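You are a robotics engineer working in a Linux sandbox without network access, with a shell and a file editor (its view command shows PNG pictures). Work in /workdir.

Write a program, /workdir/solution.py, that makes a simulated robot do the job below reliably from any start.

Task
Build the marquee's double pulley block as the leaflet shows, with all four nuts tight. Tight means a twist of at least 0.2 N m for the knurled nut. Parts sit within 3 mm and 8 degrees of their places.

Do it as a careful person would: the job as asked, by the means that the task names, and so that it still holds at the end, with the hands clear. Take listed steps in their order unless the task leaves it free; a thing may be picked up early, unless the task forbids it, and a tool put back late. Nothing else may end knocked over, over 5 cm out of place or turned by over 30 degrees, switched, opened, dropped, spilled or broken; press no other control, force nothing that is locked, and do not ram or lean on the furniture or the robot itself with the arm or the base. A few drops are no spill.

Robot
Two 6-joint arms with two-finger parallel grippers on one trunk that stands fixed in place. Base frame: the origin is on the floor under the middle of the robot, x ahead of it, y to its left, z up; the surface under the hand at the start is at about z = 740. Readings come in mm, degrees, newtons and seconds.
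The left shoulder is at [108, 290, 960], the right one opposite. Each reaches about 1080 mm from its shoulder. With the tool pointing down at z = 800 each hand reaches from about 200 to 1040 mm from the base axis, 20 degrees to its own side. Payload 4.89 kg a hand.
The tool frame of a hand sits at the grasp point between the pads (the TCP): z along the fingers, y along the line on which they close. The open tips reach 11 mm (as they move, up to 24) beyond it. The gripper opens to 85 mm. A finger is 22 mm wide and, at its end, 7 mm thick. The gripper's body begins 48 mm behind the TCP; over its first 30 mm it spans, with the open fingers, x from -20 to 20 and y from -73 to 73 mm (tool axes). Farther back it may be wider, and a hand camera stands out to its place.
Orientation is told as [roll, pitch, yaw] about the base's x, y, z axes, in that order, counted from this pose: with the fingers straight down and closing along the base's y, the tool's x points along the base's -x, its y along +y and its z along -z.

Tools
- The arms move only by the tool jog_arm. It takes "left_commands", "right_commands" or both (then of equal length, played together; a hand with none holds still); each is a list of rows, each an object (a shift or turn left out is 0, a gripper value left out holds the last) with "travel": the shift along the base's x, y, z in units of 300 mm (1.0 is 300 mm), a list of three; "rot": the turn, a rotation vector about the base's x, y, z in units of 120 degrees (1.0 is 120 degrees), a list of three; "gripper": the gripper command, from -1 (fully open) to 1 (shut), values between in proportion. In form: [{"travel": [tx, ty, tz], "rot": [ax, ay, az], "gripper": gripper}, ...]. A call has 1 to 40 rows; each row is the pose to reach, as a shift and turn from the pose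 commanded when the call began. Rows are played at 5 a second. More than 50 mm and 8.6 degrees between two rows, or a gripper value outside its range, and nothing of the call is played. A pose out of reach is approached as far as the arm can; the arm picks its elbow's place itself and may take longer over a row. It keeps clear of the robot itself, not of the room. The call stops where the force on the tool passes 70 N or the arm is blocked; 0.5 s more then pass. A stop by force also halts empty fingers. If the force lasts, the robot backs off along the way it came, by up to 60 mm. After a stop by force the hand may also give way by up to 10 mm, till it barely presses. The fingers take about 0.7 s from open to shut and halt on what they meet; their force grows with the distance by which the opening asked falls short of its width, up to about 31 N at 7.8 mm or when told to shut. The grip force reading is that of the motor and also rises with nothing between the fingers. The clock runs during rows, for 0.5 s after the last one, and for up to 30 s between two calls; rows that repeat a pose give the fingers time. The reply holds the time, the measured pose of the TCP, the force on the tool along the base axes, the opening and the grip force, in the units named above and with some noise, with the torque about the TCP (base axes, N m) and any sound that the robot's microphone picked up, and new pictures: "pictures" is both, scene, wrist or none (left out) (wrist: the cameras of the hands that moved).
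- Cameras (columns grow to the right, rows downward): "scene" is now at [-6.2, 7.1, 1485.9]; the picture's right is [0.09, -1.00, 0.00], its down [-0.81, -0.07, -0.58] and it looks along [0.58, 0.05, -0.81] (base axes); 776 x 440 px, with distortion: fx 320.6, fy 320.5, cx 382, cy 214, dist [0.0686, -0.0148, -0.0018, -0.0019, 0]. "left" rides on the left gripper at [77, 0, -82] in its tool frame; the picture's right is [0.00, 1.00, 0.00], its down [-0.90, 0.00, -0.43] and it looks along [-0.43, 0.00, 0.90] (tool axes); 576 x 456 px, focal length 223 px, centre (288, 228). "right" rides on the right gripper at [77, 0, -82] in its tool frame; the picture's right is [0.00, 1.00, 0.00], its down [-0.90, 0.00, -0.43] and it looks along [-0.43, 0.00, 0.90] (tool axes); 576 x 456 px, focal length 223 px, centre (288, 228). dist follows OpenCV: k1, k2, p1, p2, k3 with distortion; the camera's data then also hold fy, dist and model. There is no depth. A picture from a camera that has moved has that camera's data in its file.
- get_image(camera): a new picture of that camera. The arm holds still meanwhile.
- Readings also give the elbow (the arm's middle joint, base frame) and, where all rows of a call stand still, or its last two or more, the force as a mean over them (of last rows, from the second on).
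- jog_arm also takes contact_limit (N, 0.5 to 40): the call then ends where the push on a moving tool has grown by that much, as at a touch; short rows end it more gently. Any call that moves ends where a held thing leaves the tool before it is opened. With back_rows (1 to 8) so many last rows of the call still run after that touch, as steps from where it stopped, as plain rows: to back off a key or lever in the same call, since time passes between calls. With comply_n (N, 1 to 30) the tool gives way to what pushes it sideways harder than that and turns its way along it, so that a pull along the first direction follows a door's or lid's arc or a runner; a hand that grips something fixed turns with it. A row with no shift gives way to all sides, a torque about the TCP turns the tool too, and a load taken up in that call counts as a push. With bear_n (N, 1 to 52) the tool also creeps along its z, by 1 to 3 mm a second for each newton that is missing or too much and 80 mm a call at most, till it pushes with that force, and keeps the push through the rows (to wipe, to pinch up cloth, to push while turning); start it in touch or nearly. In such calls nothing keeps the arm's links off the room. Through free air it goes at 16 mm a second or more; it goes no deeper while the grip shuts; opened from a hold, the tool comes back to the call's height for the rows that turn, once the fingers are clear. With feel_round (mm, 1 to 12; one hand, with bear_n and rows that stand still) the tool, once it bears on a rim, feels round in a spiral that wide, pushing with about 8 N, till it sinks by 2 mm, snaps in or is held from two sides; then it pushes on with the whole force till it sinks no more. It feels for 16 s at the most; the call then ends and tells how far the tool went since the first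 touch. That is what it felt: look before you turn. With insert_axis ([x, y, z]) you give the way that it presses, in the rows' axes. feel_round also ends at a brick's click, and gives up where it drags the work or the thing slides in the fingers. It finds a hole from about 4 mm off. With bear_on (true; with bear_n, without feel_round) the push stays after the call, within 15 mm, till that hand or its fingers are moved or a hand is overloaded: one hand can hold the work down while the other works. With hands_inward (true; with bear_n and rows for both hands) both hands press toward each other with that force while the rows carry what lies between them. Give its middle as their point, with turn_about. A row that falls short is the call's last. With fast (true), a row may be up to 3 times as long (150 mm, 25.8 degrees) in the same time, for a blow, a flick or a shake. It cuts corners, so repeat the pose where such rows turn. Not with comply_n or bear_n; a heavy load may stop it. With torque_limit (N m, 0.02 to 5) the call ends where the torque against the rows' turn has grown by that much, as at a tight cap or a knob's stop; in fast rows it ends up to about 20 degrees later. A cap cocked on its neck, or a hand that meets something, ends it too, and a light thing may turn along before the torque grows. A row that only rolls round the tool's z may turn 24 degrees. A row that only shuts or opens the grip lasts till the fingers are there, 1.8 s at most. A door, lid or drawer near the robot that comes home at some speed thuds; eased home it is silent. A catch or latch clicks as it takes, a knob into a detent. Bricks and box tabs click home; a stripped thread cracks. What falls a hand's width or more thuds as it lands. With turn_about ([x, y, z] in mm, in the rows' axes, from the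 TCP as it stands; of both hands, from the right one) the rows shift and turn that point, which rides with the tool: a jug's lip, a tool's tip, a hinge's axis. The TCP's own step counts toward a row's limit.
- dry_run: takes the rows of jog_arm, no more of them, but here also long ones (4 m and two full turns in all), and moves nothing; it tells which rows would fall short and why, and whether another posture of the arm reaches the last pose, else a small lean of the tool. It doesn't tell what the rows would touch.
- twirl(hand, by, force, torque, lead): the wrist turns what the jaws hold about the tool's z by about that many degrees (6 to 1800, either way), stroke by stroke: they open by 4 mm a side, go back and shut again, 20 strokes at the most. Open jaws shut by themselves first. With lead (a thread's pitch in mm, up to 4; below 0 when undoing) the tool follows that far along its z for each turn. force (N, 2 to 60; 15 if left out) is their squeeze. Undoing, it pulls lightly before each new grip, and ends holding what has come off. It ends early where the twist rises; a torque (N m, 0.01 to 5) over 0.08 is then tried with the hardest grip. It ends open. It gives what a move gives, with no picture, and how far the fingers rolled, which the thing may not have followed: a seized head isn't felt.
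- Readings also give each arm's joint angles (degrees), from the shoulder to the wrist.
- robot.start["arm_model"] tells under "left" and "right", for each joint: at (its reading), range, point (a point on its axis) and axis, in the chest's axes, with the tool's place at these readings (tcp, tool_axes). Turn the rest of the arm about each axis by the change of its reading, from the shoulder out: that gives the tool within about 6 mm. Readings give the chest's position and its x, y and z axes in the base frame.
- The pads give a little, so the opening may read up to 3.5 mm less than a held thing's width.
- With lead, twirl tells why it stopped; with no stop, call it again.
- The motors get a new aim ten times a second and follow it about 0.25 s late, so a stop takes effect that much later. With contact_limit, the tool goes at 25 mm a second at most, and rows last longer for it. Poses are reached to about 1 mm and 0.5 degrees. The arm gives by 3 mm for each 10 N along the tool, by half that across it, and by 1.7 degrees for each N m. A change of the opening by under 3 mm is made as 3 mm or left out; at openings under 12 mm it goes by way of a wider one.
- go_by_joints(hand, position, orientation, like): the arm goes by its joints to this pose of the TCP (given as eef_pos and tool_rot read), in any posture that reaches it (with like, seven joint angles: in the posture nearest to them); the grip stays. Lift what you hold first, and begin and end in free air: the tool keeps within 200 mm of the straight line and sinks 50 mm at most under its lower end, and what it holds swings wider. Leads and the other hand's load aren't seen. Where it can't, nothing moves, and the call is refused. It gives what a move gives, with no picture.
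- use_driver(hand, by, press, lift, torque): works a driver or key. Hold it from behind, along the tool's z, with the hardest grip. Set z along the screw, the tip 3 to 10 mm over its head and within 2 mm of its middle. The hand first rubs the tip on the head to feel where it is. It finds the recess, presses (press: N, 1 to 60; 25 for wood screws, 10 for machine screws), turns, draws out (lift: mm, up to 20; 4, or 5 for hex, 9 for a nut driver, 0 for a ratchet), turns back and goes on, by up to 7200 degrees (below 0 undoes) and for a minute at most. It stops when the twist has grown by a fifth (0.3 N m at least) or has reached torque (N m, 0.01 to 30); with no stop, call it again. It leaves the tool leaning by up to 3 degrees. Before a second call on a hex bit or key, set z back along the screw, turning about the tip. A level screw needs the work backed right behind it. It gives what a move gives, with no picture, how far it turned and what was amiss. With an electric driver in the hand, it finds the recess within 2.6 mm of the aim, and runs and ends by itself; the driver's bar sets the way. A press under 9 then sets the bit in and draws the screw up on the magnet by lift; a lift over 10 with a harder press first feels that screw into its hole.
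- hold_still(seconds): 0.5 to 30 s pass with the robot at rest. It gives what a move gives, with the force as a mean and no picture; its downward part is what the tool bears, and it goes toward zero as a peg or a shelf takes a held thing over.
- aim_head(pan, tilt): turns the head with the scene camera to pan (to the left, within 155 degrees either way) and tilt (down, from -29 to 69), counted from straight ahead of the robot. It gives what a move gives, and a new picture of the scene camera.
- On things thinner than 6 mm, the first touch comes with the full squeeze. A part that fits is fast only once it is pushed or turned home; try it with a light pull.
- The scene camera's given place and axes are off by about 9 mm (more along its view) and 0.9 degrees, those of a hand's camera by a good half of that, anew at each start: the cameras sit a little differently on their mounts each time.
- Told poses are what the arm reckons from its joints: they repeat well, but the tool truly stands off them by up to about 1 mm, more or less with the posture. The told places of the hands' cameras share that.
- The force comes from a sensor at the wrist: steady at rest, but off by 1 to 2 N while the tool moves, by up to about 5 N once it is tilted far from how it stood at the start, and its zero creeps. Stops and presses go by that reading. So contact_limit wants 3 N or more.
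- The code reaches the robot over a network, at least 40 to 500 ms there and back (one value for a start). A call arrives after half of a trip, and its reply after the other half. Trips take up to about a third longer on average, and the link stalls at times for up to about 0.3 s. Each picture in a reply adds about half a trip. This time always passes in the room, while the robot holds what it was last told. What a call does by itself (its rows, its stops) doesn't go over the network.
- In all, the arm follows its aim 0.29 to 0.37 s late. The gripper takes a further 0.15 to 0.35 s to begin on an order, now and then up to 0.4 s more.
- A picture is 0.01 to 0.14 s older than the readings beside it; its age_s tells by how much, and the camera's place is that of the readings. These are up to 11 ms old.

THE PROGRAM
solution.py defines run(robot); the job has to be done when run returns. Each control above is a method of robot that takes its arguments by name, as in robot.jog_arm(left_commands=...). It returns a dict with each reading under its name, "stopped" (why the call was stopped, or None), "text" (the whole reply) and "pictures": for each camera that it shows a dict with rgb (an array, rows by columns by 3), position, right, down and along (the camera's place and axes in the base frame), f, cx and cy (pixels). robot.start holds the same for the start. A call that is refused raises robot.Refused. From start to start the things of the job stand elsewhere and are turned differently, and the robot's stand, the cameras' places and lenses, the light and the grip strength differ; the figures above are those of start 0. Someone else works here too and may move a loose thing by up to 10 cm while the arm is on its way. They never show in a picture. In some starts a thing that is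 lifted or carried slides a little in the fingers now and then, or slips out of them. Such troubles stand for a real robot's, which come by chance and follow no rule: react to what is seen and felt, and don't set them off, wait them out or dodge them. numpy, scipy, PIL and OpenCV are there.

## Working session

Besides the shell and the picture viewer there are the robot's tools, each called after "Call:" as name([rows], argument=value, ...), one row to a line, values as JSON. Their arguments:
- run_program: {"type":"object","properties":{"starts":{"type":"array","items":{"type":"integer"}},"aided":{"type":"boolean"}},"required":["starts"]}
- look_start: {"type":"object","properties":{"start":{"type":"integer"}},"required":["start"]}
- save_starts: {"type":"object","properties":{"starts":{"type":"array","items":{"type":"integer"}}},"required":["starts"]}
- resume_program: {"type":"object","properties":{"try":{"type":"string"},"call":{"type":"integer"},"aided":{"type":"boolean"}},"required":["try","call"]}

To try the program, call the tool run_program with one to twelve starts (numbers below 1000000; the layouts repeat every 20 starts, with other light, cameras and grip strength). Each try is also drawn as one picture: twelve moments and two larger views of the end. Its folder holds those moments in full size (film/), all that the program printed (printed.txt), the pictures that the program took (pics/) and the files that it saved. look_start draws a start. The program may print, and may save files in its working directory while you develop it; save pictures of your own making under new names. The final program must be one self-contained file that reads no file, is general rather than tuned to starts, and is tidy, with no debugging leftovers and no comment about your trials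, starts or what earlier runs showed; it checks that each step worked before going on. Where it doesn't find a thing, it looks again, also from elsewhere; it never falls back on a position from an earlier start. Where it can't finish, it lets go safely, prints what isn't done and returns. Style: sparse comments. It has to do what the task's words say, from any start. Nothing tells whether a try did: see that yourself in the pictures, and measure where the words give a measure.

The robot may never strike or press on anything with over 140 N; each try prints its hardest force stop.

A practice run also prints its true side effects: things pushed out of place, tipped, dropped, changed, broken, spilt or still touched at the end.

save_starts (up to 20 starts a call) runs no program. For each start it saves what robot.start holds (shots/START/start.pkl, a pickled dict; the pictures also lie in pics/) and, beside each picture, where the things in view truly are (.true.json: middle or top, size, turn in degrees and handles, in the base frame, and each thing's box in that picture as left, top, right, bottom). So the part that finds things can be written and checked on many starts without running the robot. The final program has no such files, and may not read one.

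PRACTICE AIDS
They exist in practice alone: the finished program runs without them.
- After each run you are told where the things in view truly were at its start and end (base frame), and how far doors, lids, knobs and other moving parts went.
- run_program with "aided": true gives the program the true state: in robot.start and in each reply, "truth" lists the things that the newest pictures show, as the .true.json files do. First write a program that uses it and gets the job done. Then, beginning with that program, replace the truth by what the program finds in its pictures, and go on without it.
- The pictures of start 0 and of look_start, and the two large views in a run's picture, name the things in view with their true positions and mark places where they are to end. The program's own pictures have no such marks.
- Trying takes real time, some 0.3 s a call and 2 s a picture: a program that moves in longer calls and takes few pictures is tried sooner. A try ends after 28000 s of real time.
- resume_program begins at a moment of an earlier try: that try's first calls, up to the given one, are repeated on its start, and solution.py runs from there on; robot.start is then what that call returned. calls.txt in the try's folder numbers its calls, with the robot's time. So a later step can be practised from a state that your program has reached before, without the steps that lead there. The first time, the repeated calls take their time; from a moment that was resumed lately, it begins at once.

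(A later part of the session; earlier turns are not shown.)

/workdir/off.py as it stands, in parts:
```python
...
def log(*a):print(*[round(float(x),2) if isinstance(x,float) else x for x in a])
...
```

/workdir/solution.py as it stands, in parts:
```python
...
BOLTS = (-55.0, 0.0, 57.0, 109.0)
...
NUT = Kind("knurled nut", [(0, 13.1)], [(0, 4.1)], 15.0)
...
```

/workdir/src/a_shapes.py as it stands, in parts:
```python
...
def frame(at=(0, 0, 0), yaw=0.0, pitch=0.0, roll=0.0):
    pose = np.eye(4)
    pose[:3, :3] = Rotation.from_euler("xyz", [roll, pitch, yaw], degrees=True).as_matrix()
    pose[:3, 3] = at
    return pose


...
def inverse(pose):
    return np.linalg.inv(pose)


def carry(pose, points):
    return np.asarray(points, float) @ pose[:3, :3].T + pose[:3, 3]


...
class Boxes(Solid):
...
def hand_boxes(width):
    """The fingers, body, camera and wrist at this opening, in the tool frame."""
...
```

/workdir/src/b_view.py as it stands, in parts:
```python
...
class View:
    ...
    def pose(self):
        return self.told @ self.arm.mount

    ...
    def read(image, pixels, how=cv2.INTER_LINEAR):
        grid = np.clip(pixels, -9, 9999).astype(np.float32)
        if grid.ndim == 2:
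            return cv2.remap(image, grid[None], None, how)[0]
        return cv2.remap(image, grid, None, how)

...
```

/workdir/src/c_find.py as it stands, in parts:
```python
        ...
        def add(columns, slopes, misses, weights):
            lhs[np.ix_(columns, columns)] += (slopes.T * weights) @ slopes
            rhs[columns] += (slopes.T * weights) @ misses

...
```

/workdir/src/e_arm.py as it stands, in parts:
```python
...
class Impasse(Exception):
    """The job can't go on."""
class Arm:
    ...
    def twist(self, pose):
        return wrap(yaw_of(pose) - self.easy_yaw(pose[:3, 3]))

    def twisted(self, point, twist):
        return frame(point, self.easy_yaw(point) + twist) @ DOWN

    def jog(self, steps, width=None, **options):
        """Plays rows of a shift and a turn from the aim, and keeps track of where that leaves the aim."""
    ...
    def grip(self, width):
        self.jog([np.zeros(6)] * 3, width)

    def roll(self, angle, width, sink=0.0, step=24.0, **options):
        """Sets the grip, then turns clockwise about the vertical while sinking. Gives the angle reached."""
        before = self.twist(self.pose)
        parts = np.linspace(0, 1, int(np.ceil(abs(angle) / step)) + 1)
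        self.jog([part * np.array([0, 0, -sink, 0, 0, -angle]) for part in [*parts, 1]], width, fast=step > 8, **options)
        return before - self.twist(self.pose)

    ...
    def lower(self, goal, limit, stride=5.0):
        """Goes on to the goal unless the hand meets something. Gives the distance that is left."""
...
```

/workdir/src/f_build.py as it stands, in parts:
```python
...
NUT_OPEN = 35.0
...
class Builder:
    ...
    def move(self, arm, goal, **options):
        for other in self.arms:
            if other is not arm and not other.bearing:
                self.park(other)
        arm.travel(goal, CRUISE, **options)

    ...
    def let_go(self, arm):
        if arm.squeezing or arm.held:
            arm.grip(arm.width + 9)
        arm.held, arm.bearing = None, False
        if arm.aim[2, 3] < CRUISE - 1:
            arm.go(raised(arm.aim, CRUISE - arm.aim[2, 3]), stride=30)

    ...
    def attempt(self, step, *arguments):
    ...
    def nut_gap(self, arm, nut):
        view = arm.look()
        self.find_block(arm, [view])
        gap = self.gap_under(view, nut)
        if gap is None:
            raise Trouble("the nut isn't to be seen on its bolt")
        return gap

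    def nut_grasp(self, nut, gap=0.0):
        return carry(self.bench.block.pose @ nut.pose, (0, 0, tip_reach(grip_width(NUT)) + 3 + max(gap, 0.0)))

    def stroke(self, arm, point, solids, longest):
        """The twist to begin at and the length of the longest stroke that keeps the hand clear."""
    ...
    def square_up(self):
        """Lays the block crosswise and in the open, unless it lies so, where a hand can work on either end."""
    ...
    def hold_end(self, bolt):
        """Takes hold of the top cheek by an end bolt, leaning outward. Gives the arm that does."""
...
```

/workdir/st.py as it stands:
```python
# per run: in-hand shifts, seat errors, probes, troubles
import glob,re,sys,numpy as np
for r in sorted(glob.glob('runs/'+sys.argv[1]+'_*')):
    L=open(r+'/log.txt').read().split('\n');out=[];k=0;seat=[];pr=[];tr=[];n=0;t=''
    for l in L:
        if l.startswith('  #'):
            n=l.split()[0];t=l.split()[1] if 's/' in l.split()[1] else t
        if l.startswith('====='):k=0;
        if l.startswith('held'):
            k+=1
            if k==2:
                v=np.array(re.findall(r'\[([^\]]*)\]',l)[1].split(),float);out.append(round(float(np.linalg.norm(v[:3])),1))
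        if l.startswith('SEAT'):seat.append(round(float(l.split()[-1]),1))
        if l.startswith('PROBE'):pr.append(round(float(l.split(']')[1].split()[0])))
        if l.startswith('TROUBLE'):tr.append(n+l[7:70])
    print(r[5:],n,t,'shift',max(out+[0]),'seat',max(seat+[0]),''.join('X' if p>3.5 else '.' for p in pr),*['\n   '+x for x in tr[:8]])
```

```bash
cd /workdir && cat > exp.py <<'E'
# dev experiment: torque against true nut angle
b=builder;R=b.robot;L,Rr=b.arms
last={}
def note_wrap(arm):
    old=arm.note
    def note(r):
        last['r']=r;return old(r)
    arm.note=note
for a in b.arms:note_wrap(a)
tot={}
def angle(k):
    T=last['r']['truth'];B=[t for t in T if t['name'].startswith(('bolted','drilled'))][0];M=inverse(frame(B['centre'],B['yaw']))
    for t in T:
        if t['name'].startswith('knur') and np.argmin(abs(np.array(BOLTS)-26-carry(M,t['centre'])[0]))==k:
            y=t['yaw']-B['yaw'];p,s=tot.get(k,(y,0));s+=(p-y+90)%360-90;tot[k]=(y,s);return s
    return np.nan
def goto(arm,k,holder):
    nut=[p for p in b.bench.block.parts if p.kind is NUT and p.pose[0,3]==BOLTS[k]][0]
    solids=b.bench.solids(but=b.bench.block)+[Boxes(holder.pose,hand_boxes(holder.width))]
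    first,length=b.stroke(arm,b.nut_grasp(nut),solids,200)
    b.move(arm,arm.twisted(b.nut_grasp(nut,20),first),width=NUT_OPEN);b.nut_gap(arm,nut)
    arm.lower(arm.twisted(b.nut_grasp(nut),first),6)
    log('X nut',k,'at',angle(k),'zero',arm.moment[2])
    return first,length
def steps(arm,k,d,n,until=9):
    s=''
    for i in range(n):
        arm.jog([np.array([0,0,0,0,0,-d],float)]);s+=f' {angle(k):.0f}:{arm.moment[2]*100:.0f}'
        if abs(arm.moment[2])>until:break
    log(f'X {k} {d:+g}',s,'Fz',arm.force[2])
def seat(arm,k,first,length):
    for _ in range(3):
        arm.roll(length,0,step=12,torque_limit=0.12);st=arm.stopped;log('X seat',k,angle(k),bool(st))
        arm.roll(arm.twist(arm.aim)-first+20*bool(st),NUT_OPEN)
        if st:break
    arm.grip(0)
exec(open('/workdir/exp2.py').read())
E
cat > exp2.py <<'E'
holder=b.hold_end(3);arm=Rr
for k in (0,1):
    seat(arm,k,*goto(arm,k,holder))
    steps(arm,k,4,16);steps(arm,k,-3,16);steps(arm,k,3,24)
    arm.grip(NUT_OPEN);b.let_go(arm)
goto(arm,0,holder);arm.roll(20,NUT_OPEN);arm.grip(0)
steps(arm,0,3,16);steps(arm,0,-3,10)
arm.grip(NUT_OPEN);b.let_go(arm)
raise Impasse('exp')
E
echo '{"try":"012_start35","call":510,"do":"exec(open(\"/workdir/exp.py\").read())"}' > cfg.json
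```

```text
(no output)
```

Call:
resume_program(try="012_start35", call=510, aided=true)

```text
start 35: the program ran to its end; ended at 1228 s after 172 calls; force stops 0; side effects: none; picture: runs/017_start35/film.png
truly, at the start (base frame, mm): bolted cheek middle [628.0, 204.0, 779.0], turned 159.0 degrees; axle sleeve middle [479.0, 217.0, 758.0], turned -179.0 degrees; axle sleeve middle [462.0, 328.0, 758.0], turned 130.0 degrees; large sheave middle [751.0, 377.0, 748.0], turned 145.0 degrees; small sheave middle [532.0, 357.0, 748.0], turned -67.0 degrees; spacer middle [513.0, -74.0, 748.0], turned 154.0 degrees; spacer middle [667.0, 91.0, 748.0], turned -84.0 degrees; large sheave middle [427.0, 239.0, 748.0], turned -178.0 degrees; small sheave middle [527.0, 75.0, 748.0], turned -6.0 degrees; spacer middle [486.0, -26.0, 748.0], turned -177.0 degrees; spacer middle [557.0, -208.0, 749.0], turned 9.0 degrees; eye plate middle [714.0, -246.0, 758.0], turned -107.0 degrees; drilled cheek middle [549.0, -181.0, 759.0], turned -178.0 degrees; knurled nut middle [690.0, -19.0, 747.0], turned -116.0 degrees; knurled nut middle [526.0, -327.0, 747.0], turned -162.0 degrees; knurled nut middle [451.0, 134.0, 747.0], turned 88.0 degrees
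truly, at the end (base frame, mm): bolted cheek middle [640.0, 136.0, 779.0], turned 89.0 degrees; large sheave middle [640.0, 110.0, 760.0], turned 55.0 degrees; large sheave middle [639.0, 110.0, 781.0], turned 111.0 degrees; eye plate middle [639.0, 116.0, 771.0], turned 89.0 degrees; drilled cheek middle [640.0, 136.0, 796.0], turned 89.0 degrees; knurled nut middle [639.0, 55.0, 809.0], turned 44.0 degrees; knurled nut middle [641.0, 219.0, 809.0], turned 0.0 degrees; knurled nut middle [639.0, 110.0, 809.0], turned -91.0 degrees; knurled nut middle [640.0, 167.0, 809.0], turned -1.0 degrees
Stopped: exp.
Not done: tightening of 4 of the nuts.
```

```bash
cd /workdir; grep "^X" runs/017_start35/log.txt
```

```text
X nut 0 at 0.0 zero 0.02
X seat 0 113.0 True
X 0 +4  116:13 120:15 124:12 128:10 132:12 136:15 140:16 144:16 148:15 152:16 156:18 160:20 164:18 168:21 172:20 173:27 Fz -0.7
X 0 -3  173:-15 172:-16 169:-15 166:-11 163:-11 160:-12 157:-10 154:-10 151:-14 148:-14 145:-9 142:-12 139:-12 136:-11 133:-10 130:-10 Fz -0.1
X 0 +3  133:12 136:15 139:14 142:16 145:16 147:15 151:23 153:17 156:17 159:18 162:18 164:19 167:24 170:21 173:16 174:22 174:29 174:21 174:18 173:14 173:13 173:12 173:16 173:23 Fz -3.2
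X nut 1 at 0.0 zero 0.0
X seat 1 152.0 True
X 1 +4  155:11 159:13 162:15 165:16 167:17 170:16 174:20 177:24 179:20 180:18 180:14 180:16 181:19 181:21 182:22 183:22 Fz -0.6
X 1 -3  183:-11 182:-9 182:-13 182:-19 182:-20 183:-19 183:-15 183:-12 183:-10 183:-14 183:-20 183:-24 183:-19 183:-16 183:-14 183:-10 Fz -0.7
X 1 +3  183:23 183:18 183:15 183:13 183:13 183:15 183:25 183:29 183:18 183:22 183:23 183:13 183:24 183:30 183:32 183:23 183:20 183:21 183:12 183:14 183:19 183:25 183:26 183:21 Fz -3.9
X nut 0 at 173.0 zero 0.01
X 0 +3  173:21 173:17 173:15 173:11 173:17 173:24 173:27 173:20 173:18 173:16 173:13 173:11 173:11 173:21 173:23 173:21 Fz -0.6
X 0 -3  173:-10 173:-12 173:-18 173:-19 172:-23 172:-18 172:-16 173:-12 173:-9 173:-11 Fz -1.0
```

```bash
cd /workdir && grep -h -o "heard[^']*" runs/01[2-7]*/log.txt | sort | uniq -c; python tg.py 012_28 012_33; cat > exp2.py <<'E'
def push(arm,k,d,n):
    s='';A=[]
    for i in range(n):
        arm.jog([np.array([0,0,0,0,0,-d],float)]);A.append(angle(k));s+=f' {A[-1]:.0f}:{arm.moment[2]*100:.0f}'
        if arm.moment[2]>0.43 or len(A)>6 and A[-1]-A[-7]<2:break
    log(f'X {k} {d:+g}',s,'Fz',arm.force[2],'g',last['r'][arm.name+'_gripper_force'])
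done=set()
def half(p,hb,ks):
    b.square_up();holder=b.hold_end(hb);arm=b.arms[holder is b.arms[0]]
    for k in ks:
        if (p,k) in done:continue
        first,length=goto(arm,k,holder)
        if p==0:seat(arm,k,first,length)
        else:arm.grip(0)
        push(arm,k,6 if p==0 else 5,min(24,(length-20)//6))
        if p==2:steps(arm,k,-3,5)
        arm.grip(NUT_OPEN);b.let_go(arm);done.add((p,k))
def protocol(_):
    for p in range(3):
        log('X pass',p)
        for hb,ks in ((3,(1,0)),(0,(2,3))):b.attempt(half,p,hb,ks)
    raise Impasse('exp')
b.tighten_half=protocol
E
echo '{"hook":"exp.py"}' > cfg.json
```

```text
== 012_28
 #693l lim0.32 201° 0.17! #695l lim0.25 10° 0.14! | nut1:144 blk -90.0 g29
 #702l lim0.32 232° 0.15! #704l lim0.25 2° 0.22! | nut0:219 blk -90.0 g29
 #721r lim0.32 74° 0.13! #723r lim0.25 6° 0.17! |  blk -90.0 g29
 #729r lim0.32 240° -0.05 #731r lim0.32 56° 0.12! #733r lim0.25 8° 0.13!
== 012_33
 #439r lim0.32 230° -0.06 #441r lim0.32 55° 0.11! #443r lim0.25 10° 0.13! | nut1:272 blk 90.0 g30
 #449r lim0.32 240° -0.11 #451r lim0.32 111° 0.13! #453r lim0.25 8° 0.14! | nut0:199 blk 90.0 g30
 #468l lim0.32 210° -0.12 #470l lim0.32 13° 0.08! #472l lim0.25 11° 0.14! |  blk 90.0 g30
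 #478l lim0.32 240° -0.02 #480l lim0.32 240° -0.06 #482l lim0.28 42° 0.22! #484l lim0.25 8° 0.14!
```

Call:
run_program(starts=[21,24,30,37,22,25,27,38], aided=true)

```text
start 21: the program crashed; ended at 942 s after 385 calls; force stops 0; side effects: none; picture: runs/018_start21/film.png
truly, at the start (base frame, mm): bolted cheek middle [646.0, 46.0, 779.0], turned -180.0 degrees; axle sleeve middle [550.0, 279.0, 758.0], turned 17.0 degrees; axle sleeve middle [407.0, 19.0, 758.0], turned -106.0 degrees; large sheave middle [550.0, 144.0, 748.0], turned 118.0 degrees; small sheave middle [607.0, -67.0, 748.0], turned -122.0 degrees; spacer middle [684.0, 151.0, 748.0], turned -102.0 degrees; spacer middle [467.0, -298.0, 748.0], turned -165.0 degrees; large sheave middle [491.0, 39.0, 748.0], turned -166.0 degrees; small sheave middle [466.0, 172.0, 748.0], turned -121.0 degrees; spacer middle [505.0, -220.0, 748.0], turned 166.0 degrees; spacer middle [449.0, -241.0, 748.0], turned 37.0 degrees; eye plate middle [727.0, -295.0, 758.0], turned -94.0 degrees; drilled cheek middle [502.0, -106.0, 746.0], turned 8.0 degrees; knurled nut middle [456.0, -368.0, 747.0], turned -144.0 degrees; knurled nut middle [729.0, -26.0, 747.0], turned -119.0 degrees; knurled nut middle [355.0, -146.0, 747.0], turned -89.0 degrees
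truly, at the end (base frame, mm): bolted cheek middle [645.0, 48.0, 779.0], turned 179.0 degrees; large sheave middle [671.0, 46.0, 781.0], turned 116.0 degrees; small sheave middle [614.0, 48.0, 781.0], turned -123.0 degrees; large sheave middle [671.0, 47.0, 760.0], turned -157.0 degrees; small sheave middle [614.0, 48.0, 760.0], turned -132.0 degrees; eye plate middle [666.0, 47.0, 771.0], turned 178.0 degrees; drilled cheek middle [645.0, 48.0, 796.0], turned 178.0 degrees; knurled nut middle [614.0, 48.0, 809.0], turned -50.0 degrees; knurled nut middle [562.0, 50.0, 809.0], turned 9.0 degrees; knurled nut middle [671.0, 47.0, 809.0], turned -29.0 degrees; knurled nut middle [726.0, 45.0, 809.0], turned -146.0 degrees; leaflet middle [903.0, -78.0, 873.0], turned -88.0 degrees; plate rest middle [680.0, -304.0, 748.0], turned -94.0 degrees
Traceback (most recent call last):
  File "solution.py", line 1554, in run
    task()
    ~~~~^^
  File "solution.py", line 1540, in build
    self.attempt(self.tighten_half, held_bolt)
    ~~~~~~~~~~~~^^^^^^^^^^^^^^^^^^^^^^^^^^^^^^
  File "solution.py", line 1276, in attempt
    return step(*arguments)
  File "<string>", line 21, in protocol
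  File "solution.py", line 1276, in attempt
    return step(*arguments)
  File "<string>", line 9, in half
  File "solution.py", line 1455, in square_up
    grips = [raised(grip, 42) for grip in grips_on(CHEEK)[:2]]
                                          ~~~~~~~~^^^^^^^
  File "solution.py", line 950, in grips_on
    kind = thing.kind
           ^^^^^^^^^^
AttributeError: 'Kind' object has no attribute 'kind'

start 24: the program ran to its end; ended at 1356 s after 718 calls; force stops 0; side effects: none; picture: runs/018_start24/film.png
truly, at the start (base frame, mm): bolted cheek middle [587.0, -8.0, 779.0], turned -86.0 degrees; axle sleeve middle [761.0, 220.0, 758.0], turned 95.0 degrees; axle sleeve middle [473.0, 348.0, 758.0], turned -6.0 degrees; large sheave middle [676.0, 115.0, 748.0], turned -112.0 degrees; small sheave middle [535.0, 221.0, 748.0], turned -138.0 degrees; spacer middle [360.0, 67.0, 748.0], turned -40.0 degrees; spacer middle [409.0, 73.0, 748.0], turned -113.0 degrees; large sheave middle [714.0, 11.0, 748.0], turned 9.0 degrees; small sheave middle [458.0, 243.0, 748.0], turned -75.0 degrees; spacer middle [504.0, -25.0, 748.0], turned -4.0 degrees; spacer middle [693.0, -96.0, 748.0], turned -154.0 degrees; eye plate middle [544.0, -265.0, 758.0], turned -108.0 degrees; drilled cheek middle [393.0, -168.0, 749.0], turned 25.0 degrees; knurled nut middle [394.0, -64.0, 747.0], turned -124.0 degrees; knurled nut middle [449.0, -36.0, 747.0], turned -66.0 degrees; knurled nut middle [357.0, -363.0, 747.0], turned 90.0 degrees
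truly, at the end (base frame, mm): bolted cheek middle [588.0, -8.0, 779.0], turned -88.0 degrees; large sheave middle [587.0, 18.0, 781.0], turned -120.0 degrees; small sheave middle [589.0, -39.0, 760.0], turned -176.0 degrees; spacer middle [590.0, -91.0, 760.0], turned -98.0 degrees; large sheave middle [588.0, 18.0, 760.0], turned 1.0 degrees; small sheave middle [589.0, -39.0, 781.0], turned -102.0 degrees; spacer middle [590.0, -91.0, 781.0], turned 99.0 degrees; eye plate middle [587.0, 12.0, 771.0], turned -88.0 degrees; drilled cheek middle [588.0, -8.0, 796.0], turned -88.0 degrees; knurled nut middle [587.0, 18.0, 809.0], turned 104.0 degrees; knurled nut middle [589.0, -39.0, 809.0], turned 92.0 degrees; knurled nut middle [590.0, -91.0, 809.0], turned 137.0 degrees; knurled nut middle [585.0, 73.0, 809.0], turned -62.0 degrees; plate rest middle [496.0, -262.0, 748.0], turned -108.0 degrees
Trying again: the spacer left the fingers.
Trying again: the knurled nut doesn't sit in the fingers as it should.
Stopped: exp.
Not done: tightening of 4 of the nuts.

start 30: the program crashed; ended at 911 s after 402 calls; force stops 0; side effects: none; picture: runs/018_start30/film.png
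truly, at the start (base frame, mm): bolted cheek middle [609.0, 205.0, 779.0], turned -176.0 degrees; axle sleeve middle [472.0, 469.0, 758.0], turned -165.0 degrees; axle sleeve middle [428.0, 110.0, 758.0], turned -81.0 degrees; large sheave middle [771.0, 107.0, 748.0], turned 87.0 degrees; small sheave middle [399.0, 187.0, 748.0], turned 149.0 degrees; spacer middle [416.0, -17.0, 748.0], turned -16.0 degrees; spacer middle [526.0, 322.0, 748.0], turned -118.0 degrees; large sheave middle [638.0, 309.0, 748.0], turned -154.0 degrees; small sheave middle [764.0, 389.0, 748.0], turned -121.0 degrees; spacer middle [472.0, 401.0, 748.0], turned -4.0 degrees; spacer middle [694.0, 85.0, 748.0], turned 137.0 degrees; eye plate middle [739.0, -139.0, 758.0], turned -95.0 degrees; drilled cheek middle [517.0, -22.0, 746.0], turned 94.0 degrees; knurled nut middle [489.0, -189.0, 747.0], turned -108.0 degrees; knurled nut middle [538.0, -306.0, 747.0], turned -100.0 degrees; knurled nut middle [443.0, -86.0, 747.0], turned -141.0 degrees
truly, at the end (base frame, mm): bolted cheek middle [609.0, 207.0, 779.0], turned -177.0 degrees; large sheave middle [634.0, 208.0, 781.0], turned 90.0 degrees; small sheave middle [578.0, 205.0, 781.0], turned 162.0 degrees; large sheave middle [634.0, 208.0, 760.0], turned -161.0 degrees; small sheave middle [578.0, 205.0, 760.0], turned -138.0 degrees; eye plate middle [629.0, 208.0, 771.0], turned -177.0 degrees; drilled cheek middle [609.0, 207.0, 796.0], turned -178.0 degrees; knurled nut middle [690.0, 210.0, 809.0], turned -36.0 degrees; knurled nut middle [526.0, 203.0, 809.0], turned 112.0 degrees; knurled nut middle [635.0, 208.0, 809.0], turned 174.0 degrees; knurled nut middle [578.0, 205.0, 809.0], turned -144.0 degrees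; plate rest middle [692.0, -147.0, 748.0], turned -95.0 degrees; leaflet middle [941.0, 79.0, 873.0], turned -90.0 degrees
Traceback (most recent call last):
  File "solution.py", line 1554, in run
    task()
    ~~~~^^
  File "solution.py", line 1540, in build
    self.attempt(self.tighten_half, held_bolt)
    ~~~~~~~~~~~~^^^^^^^^^^^^^^^^^^^^^^^^^^^^^^
  File "solution.py", line 1276, in attempt
    return step(*arguments)
  File "<string>", line 21, in protocol
  File "solution.py", line 1276, in attempt
    return step(*arguments)
  File "<string>", line 9, in half
  File "solution.py", line 1455, in square_up
    grips = [raised(grip, 42) for grip in grips_on(CHEEK)[:2]]
                                          ~~~~~~~~^^^^^^^
  File "solution.py", line 950, in grips_on
    kind = thing.kind
           ^^^^^^^^^^
AttributeError: 'Kind' object has no attribute 'kind'

start 37: the program crashed; ended at 971 s after 411 calls; force stops 0; side effects: none; picture: runs/018_start37/film.png
truly, at the start (base frame, mm): bolted cheek middle [701.0, 47.0, 779.0], turned -32.0 degrees; axle sleeve middle [413.0, -73.0, 758.0], turned 58.0 degrees; axle sleeve middle [622.0, 431.0, 758.0], turned 173.0 degrees; large sheave middle [705.0, 364.0, 748.0], turned 33.0 degrees; small sheave middle [471.0, 221.0, 748.0], turned 158.0 degrees; spacer middle [707.0, 260.0, 748.0], turned -159.0 degrees; spacer middle [458.0, 287.0, 748.0], turned 169.0 degrees; large sheave middle [634.0, 207.0, 748.0], turned 40.0 degrees; small sheave middle [474.0, 103.0, 748.0], turned -50.0 degrees; spacer middle [542.0, 139.0, 748.0], turned -89.0 degrees; spacer middle [427.0, -236.0, 748.0], turned 1.0 degrees; eye plate middle [731.0, -226.0, 758.0], turned -81.0 degrees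; drilled cheek middle [542.0, -100.0, 756.0], turned 180.0 degrees; knurled nut middle [492.0, -169.0, 747.0], turned 151.0 degrees; knurled nut middle [394.0, -31.0, 747.0], turned 104.0 degrees; knurled nut middle [414.0, -379.0, 747.0], turned 152.0 degrees
truly, at the end (base frame, mm): bolted cheek middle [697.0, 47.0, 779.0], turned -34.0 degrees; large sheave middle [676.0, 61.0, 781.0], turned -1.0 degrees; small sheave middle [724.0, 30.0, 760.0], turned 155.0 degrees; large sheave middle [676.0, 61.0, 760.0], turned 26.0 degrees; small sheave middle [724.0, 29.0, 781.0], turned -54.0 degrees; eye plate middle [680.0, 59.0, 771.0], turned -34.0 degrees; drilled cheek middle [697.0, 47.0, 796.0], turned -34.0 degrees; knurled nut middle [723.0, 30.0, 809.0], turned -163.0 degrees; knurled nut middle [676.0, 61.0, 809.0], turned 135.0 degrees; knurled nut middle [766.0, 1.0, 809.0], turned 166.0 degrees; knurled nut middle [630.0, 92.0, 809.0], turned -85.0 degrees; leaflet middle [945.0, 26.0, 873.0], turned -93.0 degrees; plate rest middle [687.0, -245.0, 748.0], turned -81.0 degrees
Trying again: the axle sleeve left the fingers.
Trying again: the small sheave is no longer where it was seen.
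Traceback (most recent call last):
  File "solution.py", line 1554, in run
    task()
    ~~~~^^
  File "solution.py", line 1540, in build
    self.attempt(self.tighten_half, held_bolt)
    ~~~~~~~~~~~~^^^^^^^^^^^^^^^^^^^^^^^^^^^^^^
  File "solution.py", line 1276, in attempt
    return step(*arguments)
  File "<string>", line 21, in protocol
  File "solution.py", line 1276, in attempt
    return step(*arguments)
  File "<string>", line 9, in half
  File "solution.py", line 1455, in square_up
    grips = [raised(grip, 42) for grip in grips_on(CHEEK)[:2]]
                                          ~~~~~~~~^^^^^^^
  File "solution.py", line 950, in grips_on
    kind = thing.kind
           ^^^^^^^^^^
AttributeError: 'Kind' object has no attribute 'kind'

start 22: the program crashed; ended at 924 s after 390 calls; force stops 0; side effects: none; picture: runs/018_start22/film.png
truly, at the start (base frame, mm): bolted cheek middle [521.0, 107.0, 779.0], turned 130.0 degrees; axle sleeve middle [301.0, -151.0, 758.0], turned 129.0 degrees; axle sleeve middle [244.0, -51.0, 758.0], turned -37.0 degrees; large sheave middle [275.0, 72.0, 748.0], turned -163.0 degrees; small sheave middle [608.0, 286.0, 748.0], turned 100.0 degrees; spacer middle [439.0, 336.0, 748.0], turned -9.0 degrees; spacer middle [373.0, 288.0, 748.0], turned 41.0 degrees; large sheave middle [263.0, 198.0, 748.0], turned 134.0 degrees; small sheave middle [366.0, -1.0, 748.0], turned 136.0 degrees; spacer middle [353.0, 215.0, 748.0], turned 48.0 degrees; spacer middle [348.0, -167.0, 748.0], turned -42.0 degrees; eye plate middle [548.0, -339.0, 758.0], turned -92.0 degrees; drilled cheek middle [600.0, -190.0, 746.0], turned 113.0 degrees; knurled nut middle [302.0, -20.0, 747.0], turned 50.0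 degrees; knurled nut middle [390.0, -113.0, 747.0], turned 15.0 degrees; knurled nut middle [430.0, -56.0, 747.0], turned -26.0 degrees
truly, at the end (base frame, mm): bolted cheek middle [522.0, 109.0, 779.0], turned 129.0 degrees; large sheave middle [539.0, 89.0, 760.0], turned -146.0 degrees; small sheave middle [504.0, 133.0, 760.0], turned 79.0 degrees; large sheave middle [539.0, 89.0, 781.0], turned 133.0 degrees; small sheave middle [504.0, 133.0, 781.0], turned 149.0 degrees; eye plate middle [536.0, 92.0, 771.0], turned 129.0 degrees; drilled cheek middle [523.0, 110.0, 796.0], turned 129.0 degrees; knurled nut middle [573.0, 46.0, 809.0], turned -10.0 degrees; knurled nut middle [471.0, 174.0, 809.0], turned -137.0 degrees; knurled nut middle [539.0, 89.0, 809.0], turned 48.0 degrees; knurled nut middle [503.0, 133.0, 809.0], turned 67.0 degrees; plate rest middle [501.0, -349.0, 748.0], turned -92.0 degrees; leaflet middle [802.0, -62.0, 873.0], turned -89.0 degrees
Trying again: the large sheave is no longer where it was seen.
Traceback (most recent call last):
  File "solution.py", line 1554, in run
    task()
    ~~~~^^
  File "solution.py", line 1540, in build
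    self.attempt(self.tighten_half, held_bolt)
    ~~~~~~~~~~~~^^^^^^^^^^^^^^^^^^^^^^^^^^^^^^
  File "solution.py", line 1276, in attempt
    return step(*arguments)
  File "<string>", line 21, in protocol
  File "solution.py", line 1276, in attempt
    return step(*arguments)
  File "<string>", line 9, in half
  File "solution.py", line 1455, in square_up
    grips = [raised(grip, 42) for grip in grips_on(CHEEK)[:2]]
                                          ~~~~~~~~^^^^^^^
  File "solution.py", line 950, in grips_on
    kind = thing.kind
           ^^^^^^^^^^
AttributeError: 'Kind' object has no attribute 'kind'

start 25: the program ran to its end; ended at 1482 s after 757 calls; force stops 0; side effects: none; picture: runs/018_start25/film.png
truly, at the start (base frame, mm): bolted cheek middle [498.0, -49.0, 779.0], turned -95.0 degrees; axle sleeve middle [390.0, -57.0, 758.0], turned 33.0 degrees; axle sleeve middle [432.0, -51.0, 758.0], turned 91.0 degrees; large sheave middle [486.0, 300.0, 748.0], turned 29.0 degrees; small sheave middle [410.0, 74.0, 748.0], turned 19.0 degrees; spacer middle [353.0, 183.0, 748.0], turned -116.0 degrees; spacer middle [569.0, 37.0, 748.0], turned -55.0 degrees; large sheave middle [582.0, 128.0, 748.0], turned 78.0 degrees; small sheave middle [336.0, 127.0, 748.0], turned 84.0 degrees; spacer middle [629.0, -116.0, 748.0], turned -43.0 degrees; spacer middle [367.0, -196.0, 748.0], turned -158.0 degrees; eye plate middle [598.0, -348.0, 758.0], turned -91.0 degrees; drilled cheek middle [397.0, -288.0, 746.0], turned 81.0 degrees; knurled nut middle [372.0, -484.0, 747.0], turned 48.0 degrees; knurled nut middle [323.0, -318.0, 747.0], turned -42.0 degrees; knurled nut middle [378.0, -110.0, 747.0], turned -164.0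 degrees
truly, at the end (base frame, mm): bolted cheek middle [494.0, -48.0, 779.0], turned -93.0 degrees; large sheave middle [496.0, -22.0, 760.0], turned -1.0 degrees; small sheave middle [492.0, -79.0, 760.0], turned -4.0 degrees; spacer middle [489.0, -131.0, 760.0], turned 170.0 degrees; large sheave middle [495.0, -22.0, 781.0], turned 65.0 degrees; small sheave middle [492.0, -79.0, 781.0], turned 61.0 degrees; spacer middle [489.0, -131.0, 781.0], turned 158.0 degrees; eye plate middle [494.0, -27.0, 771.0], turned -93.0 degrees; drilled cheek middle [494.0, -48.0, 796.0], turned -93.0 degrees; knurled nut middle [495.0, -22.0, 809.0], turned -26.0 degrees; knurled nut middle [489.0, -131.0, 809.0], turned 132.0 degrees; knurled nut middle [492.0, -79.0, 809.0], turned 42.0 degrees; knurled nut middle [498.0, 33.0, 809.0], turned -3.0 degrees; plate rest middle [551.0, -359.0, 748.0], turned -91.0 degrees
Trying again: the knurled nut is no longer where it was seen.
Trying again: the block isn't where it was.
Stopped: exp.
Not done: tightening of 4 of the nuts.

start 27: the program crashed; ended at 855 s after 399 calls; force stops 0; side effects: none; picture: runs/018_start27/film.png
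truly, at the start (base frame, mm): bolted cheek middle [572.0, 91.0, 779.0], turned -27.0 degrees; axle sleeve middle [751.0, 92.0, 758.0], turned 63.0 degrees; axle sleeve middle [446.0, 191.0, 758.0], turned -154.0 degrees; large sheave middle [566.0, 315.0, 748.0], turned 38.0 degrees; small sheave middle [515.0, 405.0, 748.0], turned 19.0 degrees; spacer middle [399.0, 158.0, 748.0], turned 101.0 degrees; spacer middle [688.0, 232.0, 748.0], turned 112.0 degrees; large sheave middle [426.0, 283.0, 748.0], turned -38.0 degrees; small sheave middle [479.0, -109.0, 748.0], turned 76.0 degrees; spacer middle [639.0, 247.0, 748.0], turned -175.0 degrees; spacer middle [434.0, 112.0, 748.0], turned -34.0 degrees; eye plate middle [695.0, -182.0, 758.0], turned -78.0 degrees; drilled cheek middle [363.0, -326.0, 746.0], turned 130.0 degrees; knurled nut middle [362.0, -391.0, 747.0], turned 31.0 degrees; knurled nut middle [484.0, -206.0, 747.0], turned 46.0 degrees; knurled nut middle [353.0, 48.0, 747.0], turned -23.0 degrees
truly, at the end (base frame, mm): bolted cheek middle [570.0, 91.0, 779.0], turned -29.0 degrees; large sheave middle [548.0, 104.0, 781.0], turned 19.0 degrees; small sheave middle [598.0, 76.0, 781.0], turned -21.0 degrees; spacer middle [643.0, 51.0, 781.0], turned 83.0 degrees; large sheave middle [548.0, 104.0, 760.0], turned -58.0 degrees; small sheave middle [597.0, 76.0, 760.0], turned 103.0 degrees; spacer middle [643.0, 51.0, 760.0], turned -43.0 degrees; eye plate middle [552.0, 102.0, 771.0], turned -29.0 degrees; drilled cheek middle [570.0, 92.0, 796.0], turned -30.0 degrees; knurled nut middle [500.0, 131.0, 809.0], turned -154.0 degrees; knurled nut middle [597.0, 76.0, 809.0], turned 94.0 degrees; knurled nut middle [643.0, 51.0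, 809.0], turned -56.0 degrees; knurled nut middle [548.0, 104.0, 810.0], turned 177.0 degrees; leaflet middle [895.0, -27.0, 873.0], turned -96.0 degrees; plate rest middle [652.0, -203.0, 748.0], turned -78.0 degrees
Trying again: the drilled cheek left the fingers.
Traceback (most recent call last):
  File "solution.py", line 1554, in run
    task()
    ~~~~^^
  File "solution.py", line 1540, in build
    self.attempt(self.tighten_half, held_bolt)
    ~~~~~~~~~~~~^^^^^^^^^^^^^^^^^^^^^^^^^^^^^^
  File "solution.py", line 1276, in attempt
    return step(*arguments)
  File "<string>", line 21, in protocol
  File "solution.py", line 1276, in attempt
    return step(*arguments)
  File "<string>", line 9, in half
  File "solution.py", line 1455, in square_up
    grips = [raised(grip, 42) for grip in grips_on(CHEEK)[:2]]
                                          ~~~~~~~~^^^^^^^
  File "solution.py", line 950, in grips_on
    kind = thing.kind
           ^^^^^^^^^^
AttributeError: 'Kind' object has no attribute 'kind'

start 38: the program ran to its end; ended at 1378 s after 771 calls; force stops 0; side effects: none; picture: runs/018_start38/film.png
truly, at the start (base frame, mm): bolted cheek middle [520.0, 68.0, 779.0], turned -83.0 degrees; axle sleeve middle [357.0, 88.0, 758.0], turned 166.0 degrees; axle sleeve middle [674.0, 414.0, 758.0], turned 6.0 degrees; large sheave middle [563.0, 365.0, 748.0], turned -151.0 degrees; small sheave middle [384.0, 342.0, 748.0], turned 163.0 degrees; spacer middle [623.0, 2.0, 748.0], turned 126.0 degrees; spacer middle [417.0, 125.0, 748.0], turned 157.0 degrees; large sheave middle [651.0, 125.0, 748.0], turned 83.0 degrees; small sheave middle [469.0, 295.0, 748.0], turned 36.0 degrees; spacer middle [443.0, 235.0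, 748.0], turned 65.0 degrees; spacer middle [592.0, 43.0, 748.0], turned -172.0 degrees; eye plate middle [610.0, -149.0, 758.0], turned -91.0 degrees; drilled cheek middle [381.0, -78.0, 756.0], turned 92.0 degrees; knurled nut middle [302.0, -118.0, 747.0], turned 149.0 degrees; knurled nut middle [430.0, 180.0, 747.0], turned -83.0 degrees; knurled nut middle [704.0, -182.0, 747.0], turned -142.0 degrees
truly, at the end (base frame, mm): bolted cheek middle [522.0, 67.0, 779.0], turned -86.0 degrees; large sheave middle [520.0, 93.0, 760.0], turned 173.0 degrees; spacer middle [529.0, -16.0, 760.0], turned 92.0 degrees; large sheave middle [521.0, 93.0, 781.0], turned 67.0 degrees; eye plate middle [521.0, 88.0, 771.0], turned -86.0 degrees; drilled cheek middle [523.0, 67.0, 796.0], turned -85.0 degrees; knurled nut middle [525.0, 36.0, 809.0], turned -21.0 degrees; knurled nut middle [520.0, 93.0, 809.0], turned 131.0 degrees; knurled nut middle [516.0, 148.0, 809.0], turned -175.0 degrees; knurled nut middle [529.0, -16.0, 809.0], turned -74.0 degrees
Stopped: exp.
Not done: tightening of 4 of the nuts.
```

```bash
cd /workdir; python st.py 018; for r in runs/018_*; do echo $r; grep -E "^X (pass|seat|[0-3])" $r/log.txt | cut -c3-; done
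```

```text
018_start21 #385 942s/1500 shift 0.6 seat 1.2 .....................
018_start22 #390 924s/1489 shift 0.6 seat 1.1 ..................... 
   #64 the large sheave is no longer where it was seen
018_start24 #718 1356s/4276 shift 0.3 seat 0.9 ...........XX.......... 
   #101 the spacer left the fingers 
   #366 the knurled nut doesn't sit in the fingers as it should
018_start25 #757 1481s/4881 shift 0.4 seat 1.1 .................XX.... 
   #316 the knurled nut is no longer where it was seen 
   #342 the block isn't where it was
018_start27 #399 854s/1431 shift 3.4 seat 1.2 ..................... 
   #222 the drilled cheek left the fingers
018_start30 #402 911s/1534 shift 0.3 seat 1.2 .................XX....
018_start37 #411 971s/1519 shift 0.7 seat 0.8 ..................... 
   #52 the axle sleeve left the fingers 
   #104 the small sheave is no longer where it was seen
018_start38 #771 1378s/4653 shift 0.4 seat 1.0 .....................
runs/018_start21
pass 0
runs/018_start22
pass 0
runs/018_start24
pass 0
seat 1 147.0 True
1 +6  152:15 158:16 164:18 170:18 176:20 182:21 188:20 191:21 196:24 201:23 206:25 212:27 218:28 223:26 229:29 234:25 240:30 244:34 250:33 255:39 261:36 267:33 268:35 269:22 Fz -2.4 g 43.3
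seat 0 nan False
seat 0 nan True
0 +6  nan:16 nan:18 nan:19 nan:21 nan:22 nan:22 nan:28 nan:26 nan:31 nan:31 nan:36 nan:29 nan:37 nan:38 nan:35 nan:31 nan:20 nan:32 nan:42 nan:34 nan:31 nan:36 nan:42 nan:31 Fz 1.2 g 43.8
seat 2 200.0 False
seat 2 224.0 True
2 +6  230:16 236:16 241:19 247:22 253:22 259:22 265:25 271:27 277:26 283:32 289:30 295:33 301:32 307:38 313:37 319:36 325:38 326:44 Fz -1.1 g 44.0
seat 3 158.0 True
3 +6  163:13 169:15 175:17 181:20 187:21 193:21 199:24 205:25 210:26 216:30 222:31 227:32 233:33 238:34 239:31 240:27 241:33 245:46 Fz -0.6 g 43.7
pass 1
1 +5  273:5 278:5 284:5 289:4 289:33 289:24 289:35 290:44 Fz 0.5 g 43.9
0 +5  nan:37 nan:32 nan:26 nan:37 nan:44 Fz 0.4 g 43.7
2 +5  325:23 325:39 325:39 325:36 325:30 325:40 325:51 Fz -0.4 g 44.0
3 +5  245:30 245:23 245:37 245:43 245:36 245:31 245:39 Fz -0.2 g 43.4
pass 2
1 +5  290:36 290:38 290:53 Fz 0.8 g 43.7
1 -3  288:0 285:3 282:0 279:3 276:0 Fz -3.1
0 +5  nan:40 nan:38 nan:31 nan:25 nan:36 nan:41 nan:42 nan:35 nan:31 nan:23 nan:28 nan:41 nan:43 nan:29 nan:28 nan:37 nan:43 nan:46 Fz 0.8 g 43.8
0 -3  nan:-19 nan:-18 nan:-16 nan:-22 nan:-32 Fz 0.5
2 +5  325:23 326:35 325:42 325:37 325:30 325:40 326:27 Fz 0.7 g 43.6
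2 -3  326:-17 325:-27 325:-33 325:-47 325:-43 Fz -0.4
3 +5  245:36 245:44 Fz 0.1 g 44.2
3 -3  244:-29 244:-32 245:-42 245:-49 245:-52 Fz 0.1
runs/018_start25
pass 0
seat 1 106.0 True
1 +6  111:11 117:16 123:13 129:14 135:13 141:16 147:18 153:17 159:17 165:22 170:21 173:27 173:22 173:14 173:27 173:26 173:17 173:11 Fz -2.9 g 28.7
seat 0 nan True
0 +6  nan:10 nan:12 nan:13 nan:17 nan:15 nan:16 nan:16 nan:22 nan:20 nan:21 nan:24 nan:16 nan:17 nan:10 nan:23 nan:18 nan:12 nan:23 nan:24 nan:17 nan:21 nan:29 nan:23 nan:12 Fz -1.5 g 28.5
seat 2 88.0 True
2 +6  91:17 91:17 91:8 97:13 103:12 109:10 115:11 121:16 127:17 133:18 135:26 135:18 135:9 135:16 135:24 135:17 135:15 Fz 0.2 g 28.6
seat 3 109.0 True
3 +6  115:8 121:9 127:9 133:11 139:11 142:24 142:23 142:16 142:21 142:30 142:17 142:11 Fz -1.5 g 29.2
pass 1
1 +5  178:1 183:0 188:0 193:2 198:2 203:7 207:7 212:12 217:10 218:23 218:20 218:18 218:25 222:18 227:16 232:20 237:18 242:25 246:24 248:26 248:18 248:10 248:13 248:28 Fz -3.1 g 28.9
0 +5  nan:20 nan:19 nan:28 nan:22 nan:19 nan:10 nan:11 nan:28 nan:23 nan:18 nan:16 nan:28 nan:22 nan:21 nan:14 nan:13 nan:27 nan:22 nan:15 nan:17 nan:26 nan:26 nan:18 nan:8 Fz -1.2 g 28.5
2 +5  140:1 145:5 150:6 154:7 159:9 164:12 168:13 168:10 168:11 170:14 174:14 178:17 180:24 180:17 180:13 180:23 181:28 181:20 181:15 Fz 0.3 g 29.2
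3 +5  147:4 152:4 157:8 162:8 163:8 166:8 170:9 174:10 178:12 183:12 187:3 188:23 188:16 188:10 188:21 188:29 188:20 Fz 0.5 g 29.3
pass 2
1 +5  248:27 249:27 249:20 249:14 249:15 249:26 249:22 Fz -0.4 g 29.1
1 -3  248:-13 247:-14 247:-16 244:-15 241:-15 Fz 0.0
0 +5  nan:17 nan:21 nan:29 nan:28 nan:20 nan:9 nan:15 nan:25 nan:23 nan:18 nan:17 nan:28 nan:25 nan:21 nan:13 nan:15 nan:26 nan:25 nan:18 nan:15 nan:31 nan:29 nan:21 nan:11 Fz 1.1 g 28.9
0 -3  nan:-31 nan:-25 nan:-22 nan:-19 nan:-14 Fz 0.0
2 +5  180:14 180:12 180:18 180:31 181:21 181:14 180:22 Fz -2.3 g 28.9
2 -3  180:-22 180:-28 180:-31 180:-26 180:-24 Fz -3.1
3 +5  187:11 187:22 187:23 187:16 187:10 187:25 187:27 Fz 0.8 g 28.8
3 -3  187:-12 187:-16 187:-23 187:-33 187:-30 Fz 0.3
runs/018_start27
pass 0
runs/018_start30
pass 0
runs/018_start37
pass 0
runs/018_start38
pass 0
seat 1 179.0 True
1 +6  185:14 191:16 197:16 203:17 209:17 215:18 221:19 222:15 222:11 223:14 225:9 229:24 234:23 239:24 245:24 248:20 249:17 249:17 250:23 254:27 254:19 256:12 256:12 255:24 Fz -3.2 g 27.5
seat 0 176.0 True
0 +6  179:13 183:15 188:18 194:17 199:17 204:19 208:24 212:20 218:24 219:19 220:13 220:10 220:21 221:19 222:14 222:16 222:23 224:22 224:14 225:8 225:17 226:23 227:16 226:12 Fz -2.0 g 27.1
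seat 2 96.0 True
2 +6  99:11 103:14 109:15 114:16 120:20 124:18 130:21 134:21 139:20 144:24 147:19 147:17 147:7 147:18 147:19 148:15 148:12 Fz -0.2 g 26.3
seat 3 nan True
3 +6  nan:13 nan:15 nan:13 nan:10 nan:15 nan:14 nan:19 nan:20 nan:20 nan:17 nan:12 nan:18 nan:22 nan:19 nan:13 nan:9 nan:18 nan:19 nan:13 nan:15 nan:22 nan:20 nan:15 nan:10 Fz -0.8 g 26.7
pass 1
1 +5  261:3 266:3 271:3 276:4 281:4 286:4 291:7 296:10 301:12 305:16 310:16 315:23 319:22 323:23 326:24 328:25 328:18 328:14 328:15 329:24 329:29 329:18 Fz -3.6 g 26.7
0 +5  227:13 227:14 228:19 232:22 237:25 241:23 241:15 241:15 242:15 242:22 244:24 244:20 245:16 245:11 246:11 246:25 249:21 250:19 250:21 250:19 251:24 252:26 253:20 253:12 Fz 0.1 g 27.4
2 +5  153:3 157:4 163:6 167:9 172:12 177:15 182:17 185:18 186:14 186:12 186:19 190:23 192:22 192:17 192:15 193:18 194:23 197:25 198:18 199:15 199:8 199:14 200:21 200:19 Fz -0.2 g 26.9
3 +5  nan:14 nan:13 nan:16 nan:17 nan:19 nan:18 nan:25 nan:23 nan:23 nan:21 nan:16 nan:12 nan:12 nan:18 nan:20 nan:17 nan:14 nan:19 nan:22 nan:20 nan:17 nan:9 nan:13 nan:21 Fz -0.6 g 27.1
pass 2
1 +5  329:12 329:23 328:23 328:17 328:12 328:24 328:27 Fz 0.7 g 27.2
1 -3  329:-7 327:-8 325:-5 322:-6 318:-5 Fz 1.1
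0 +5  253:22 254:26 254:23 254:15 254:12 254:20 254:26 Fz -1.5 g 26.5
0 -3  253:-9 253:-19 254:-23 254:-30 254:-25 Fz -1.7
2 +5  205:21 209:25 211:22 211:19 212:13 212:11 212:18 213:20 213:18 213:10 214:18 214:23 215:21 215:17 216:12 216:11 216:20 217:21 217:18 217:13 218:18 218:23 219:18 219:16 Fz -0.5 g 27.3
2 -3  219:-11 218:-13 218:-8 218:-9 218:-12 Fz -0.7
3 +5  nan:20 nan:23 nan:23 nan:21 nan:15 nan:13 nan:13 nan:20 nan:19 nan:16 nan:13 nan:20 nan:22 nan:20 nan:17 nan:9 nan:14 nan:20 nan:18 nan:15 nan:13 nan:20 nan:28 nan:19 Fz 0.2 g 27.1
3 -3  nan:-9 nan:-8 nan:-8 nan:-11 nan:-15 Fz 0.1
```

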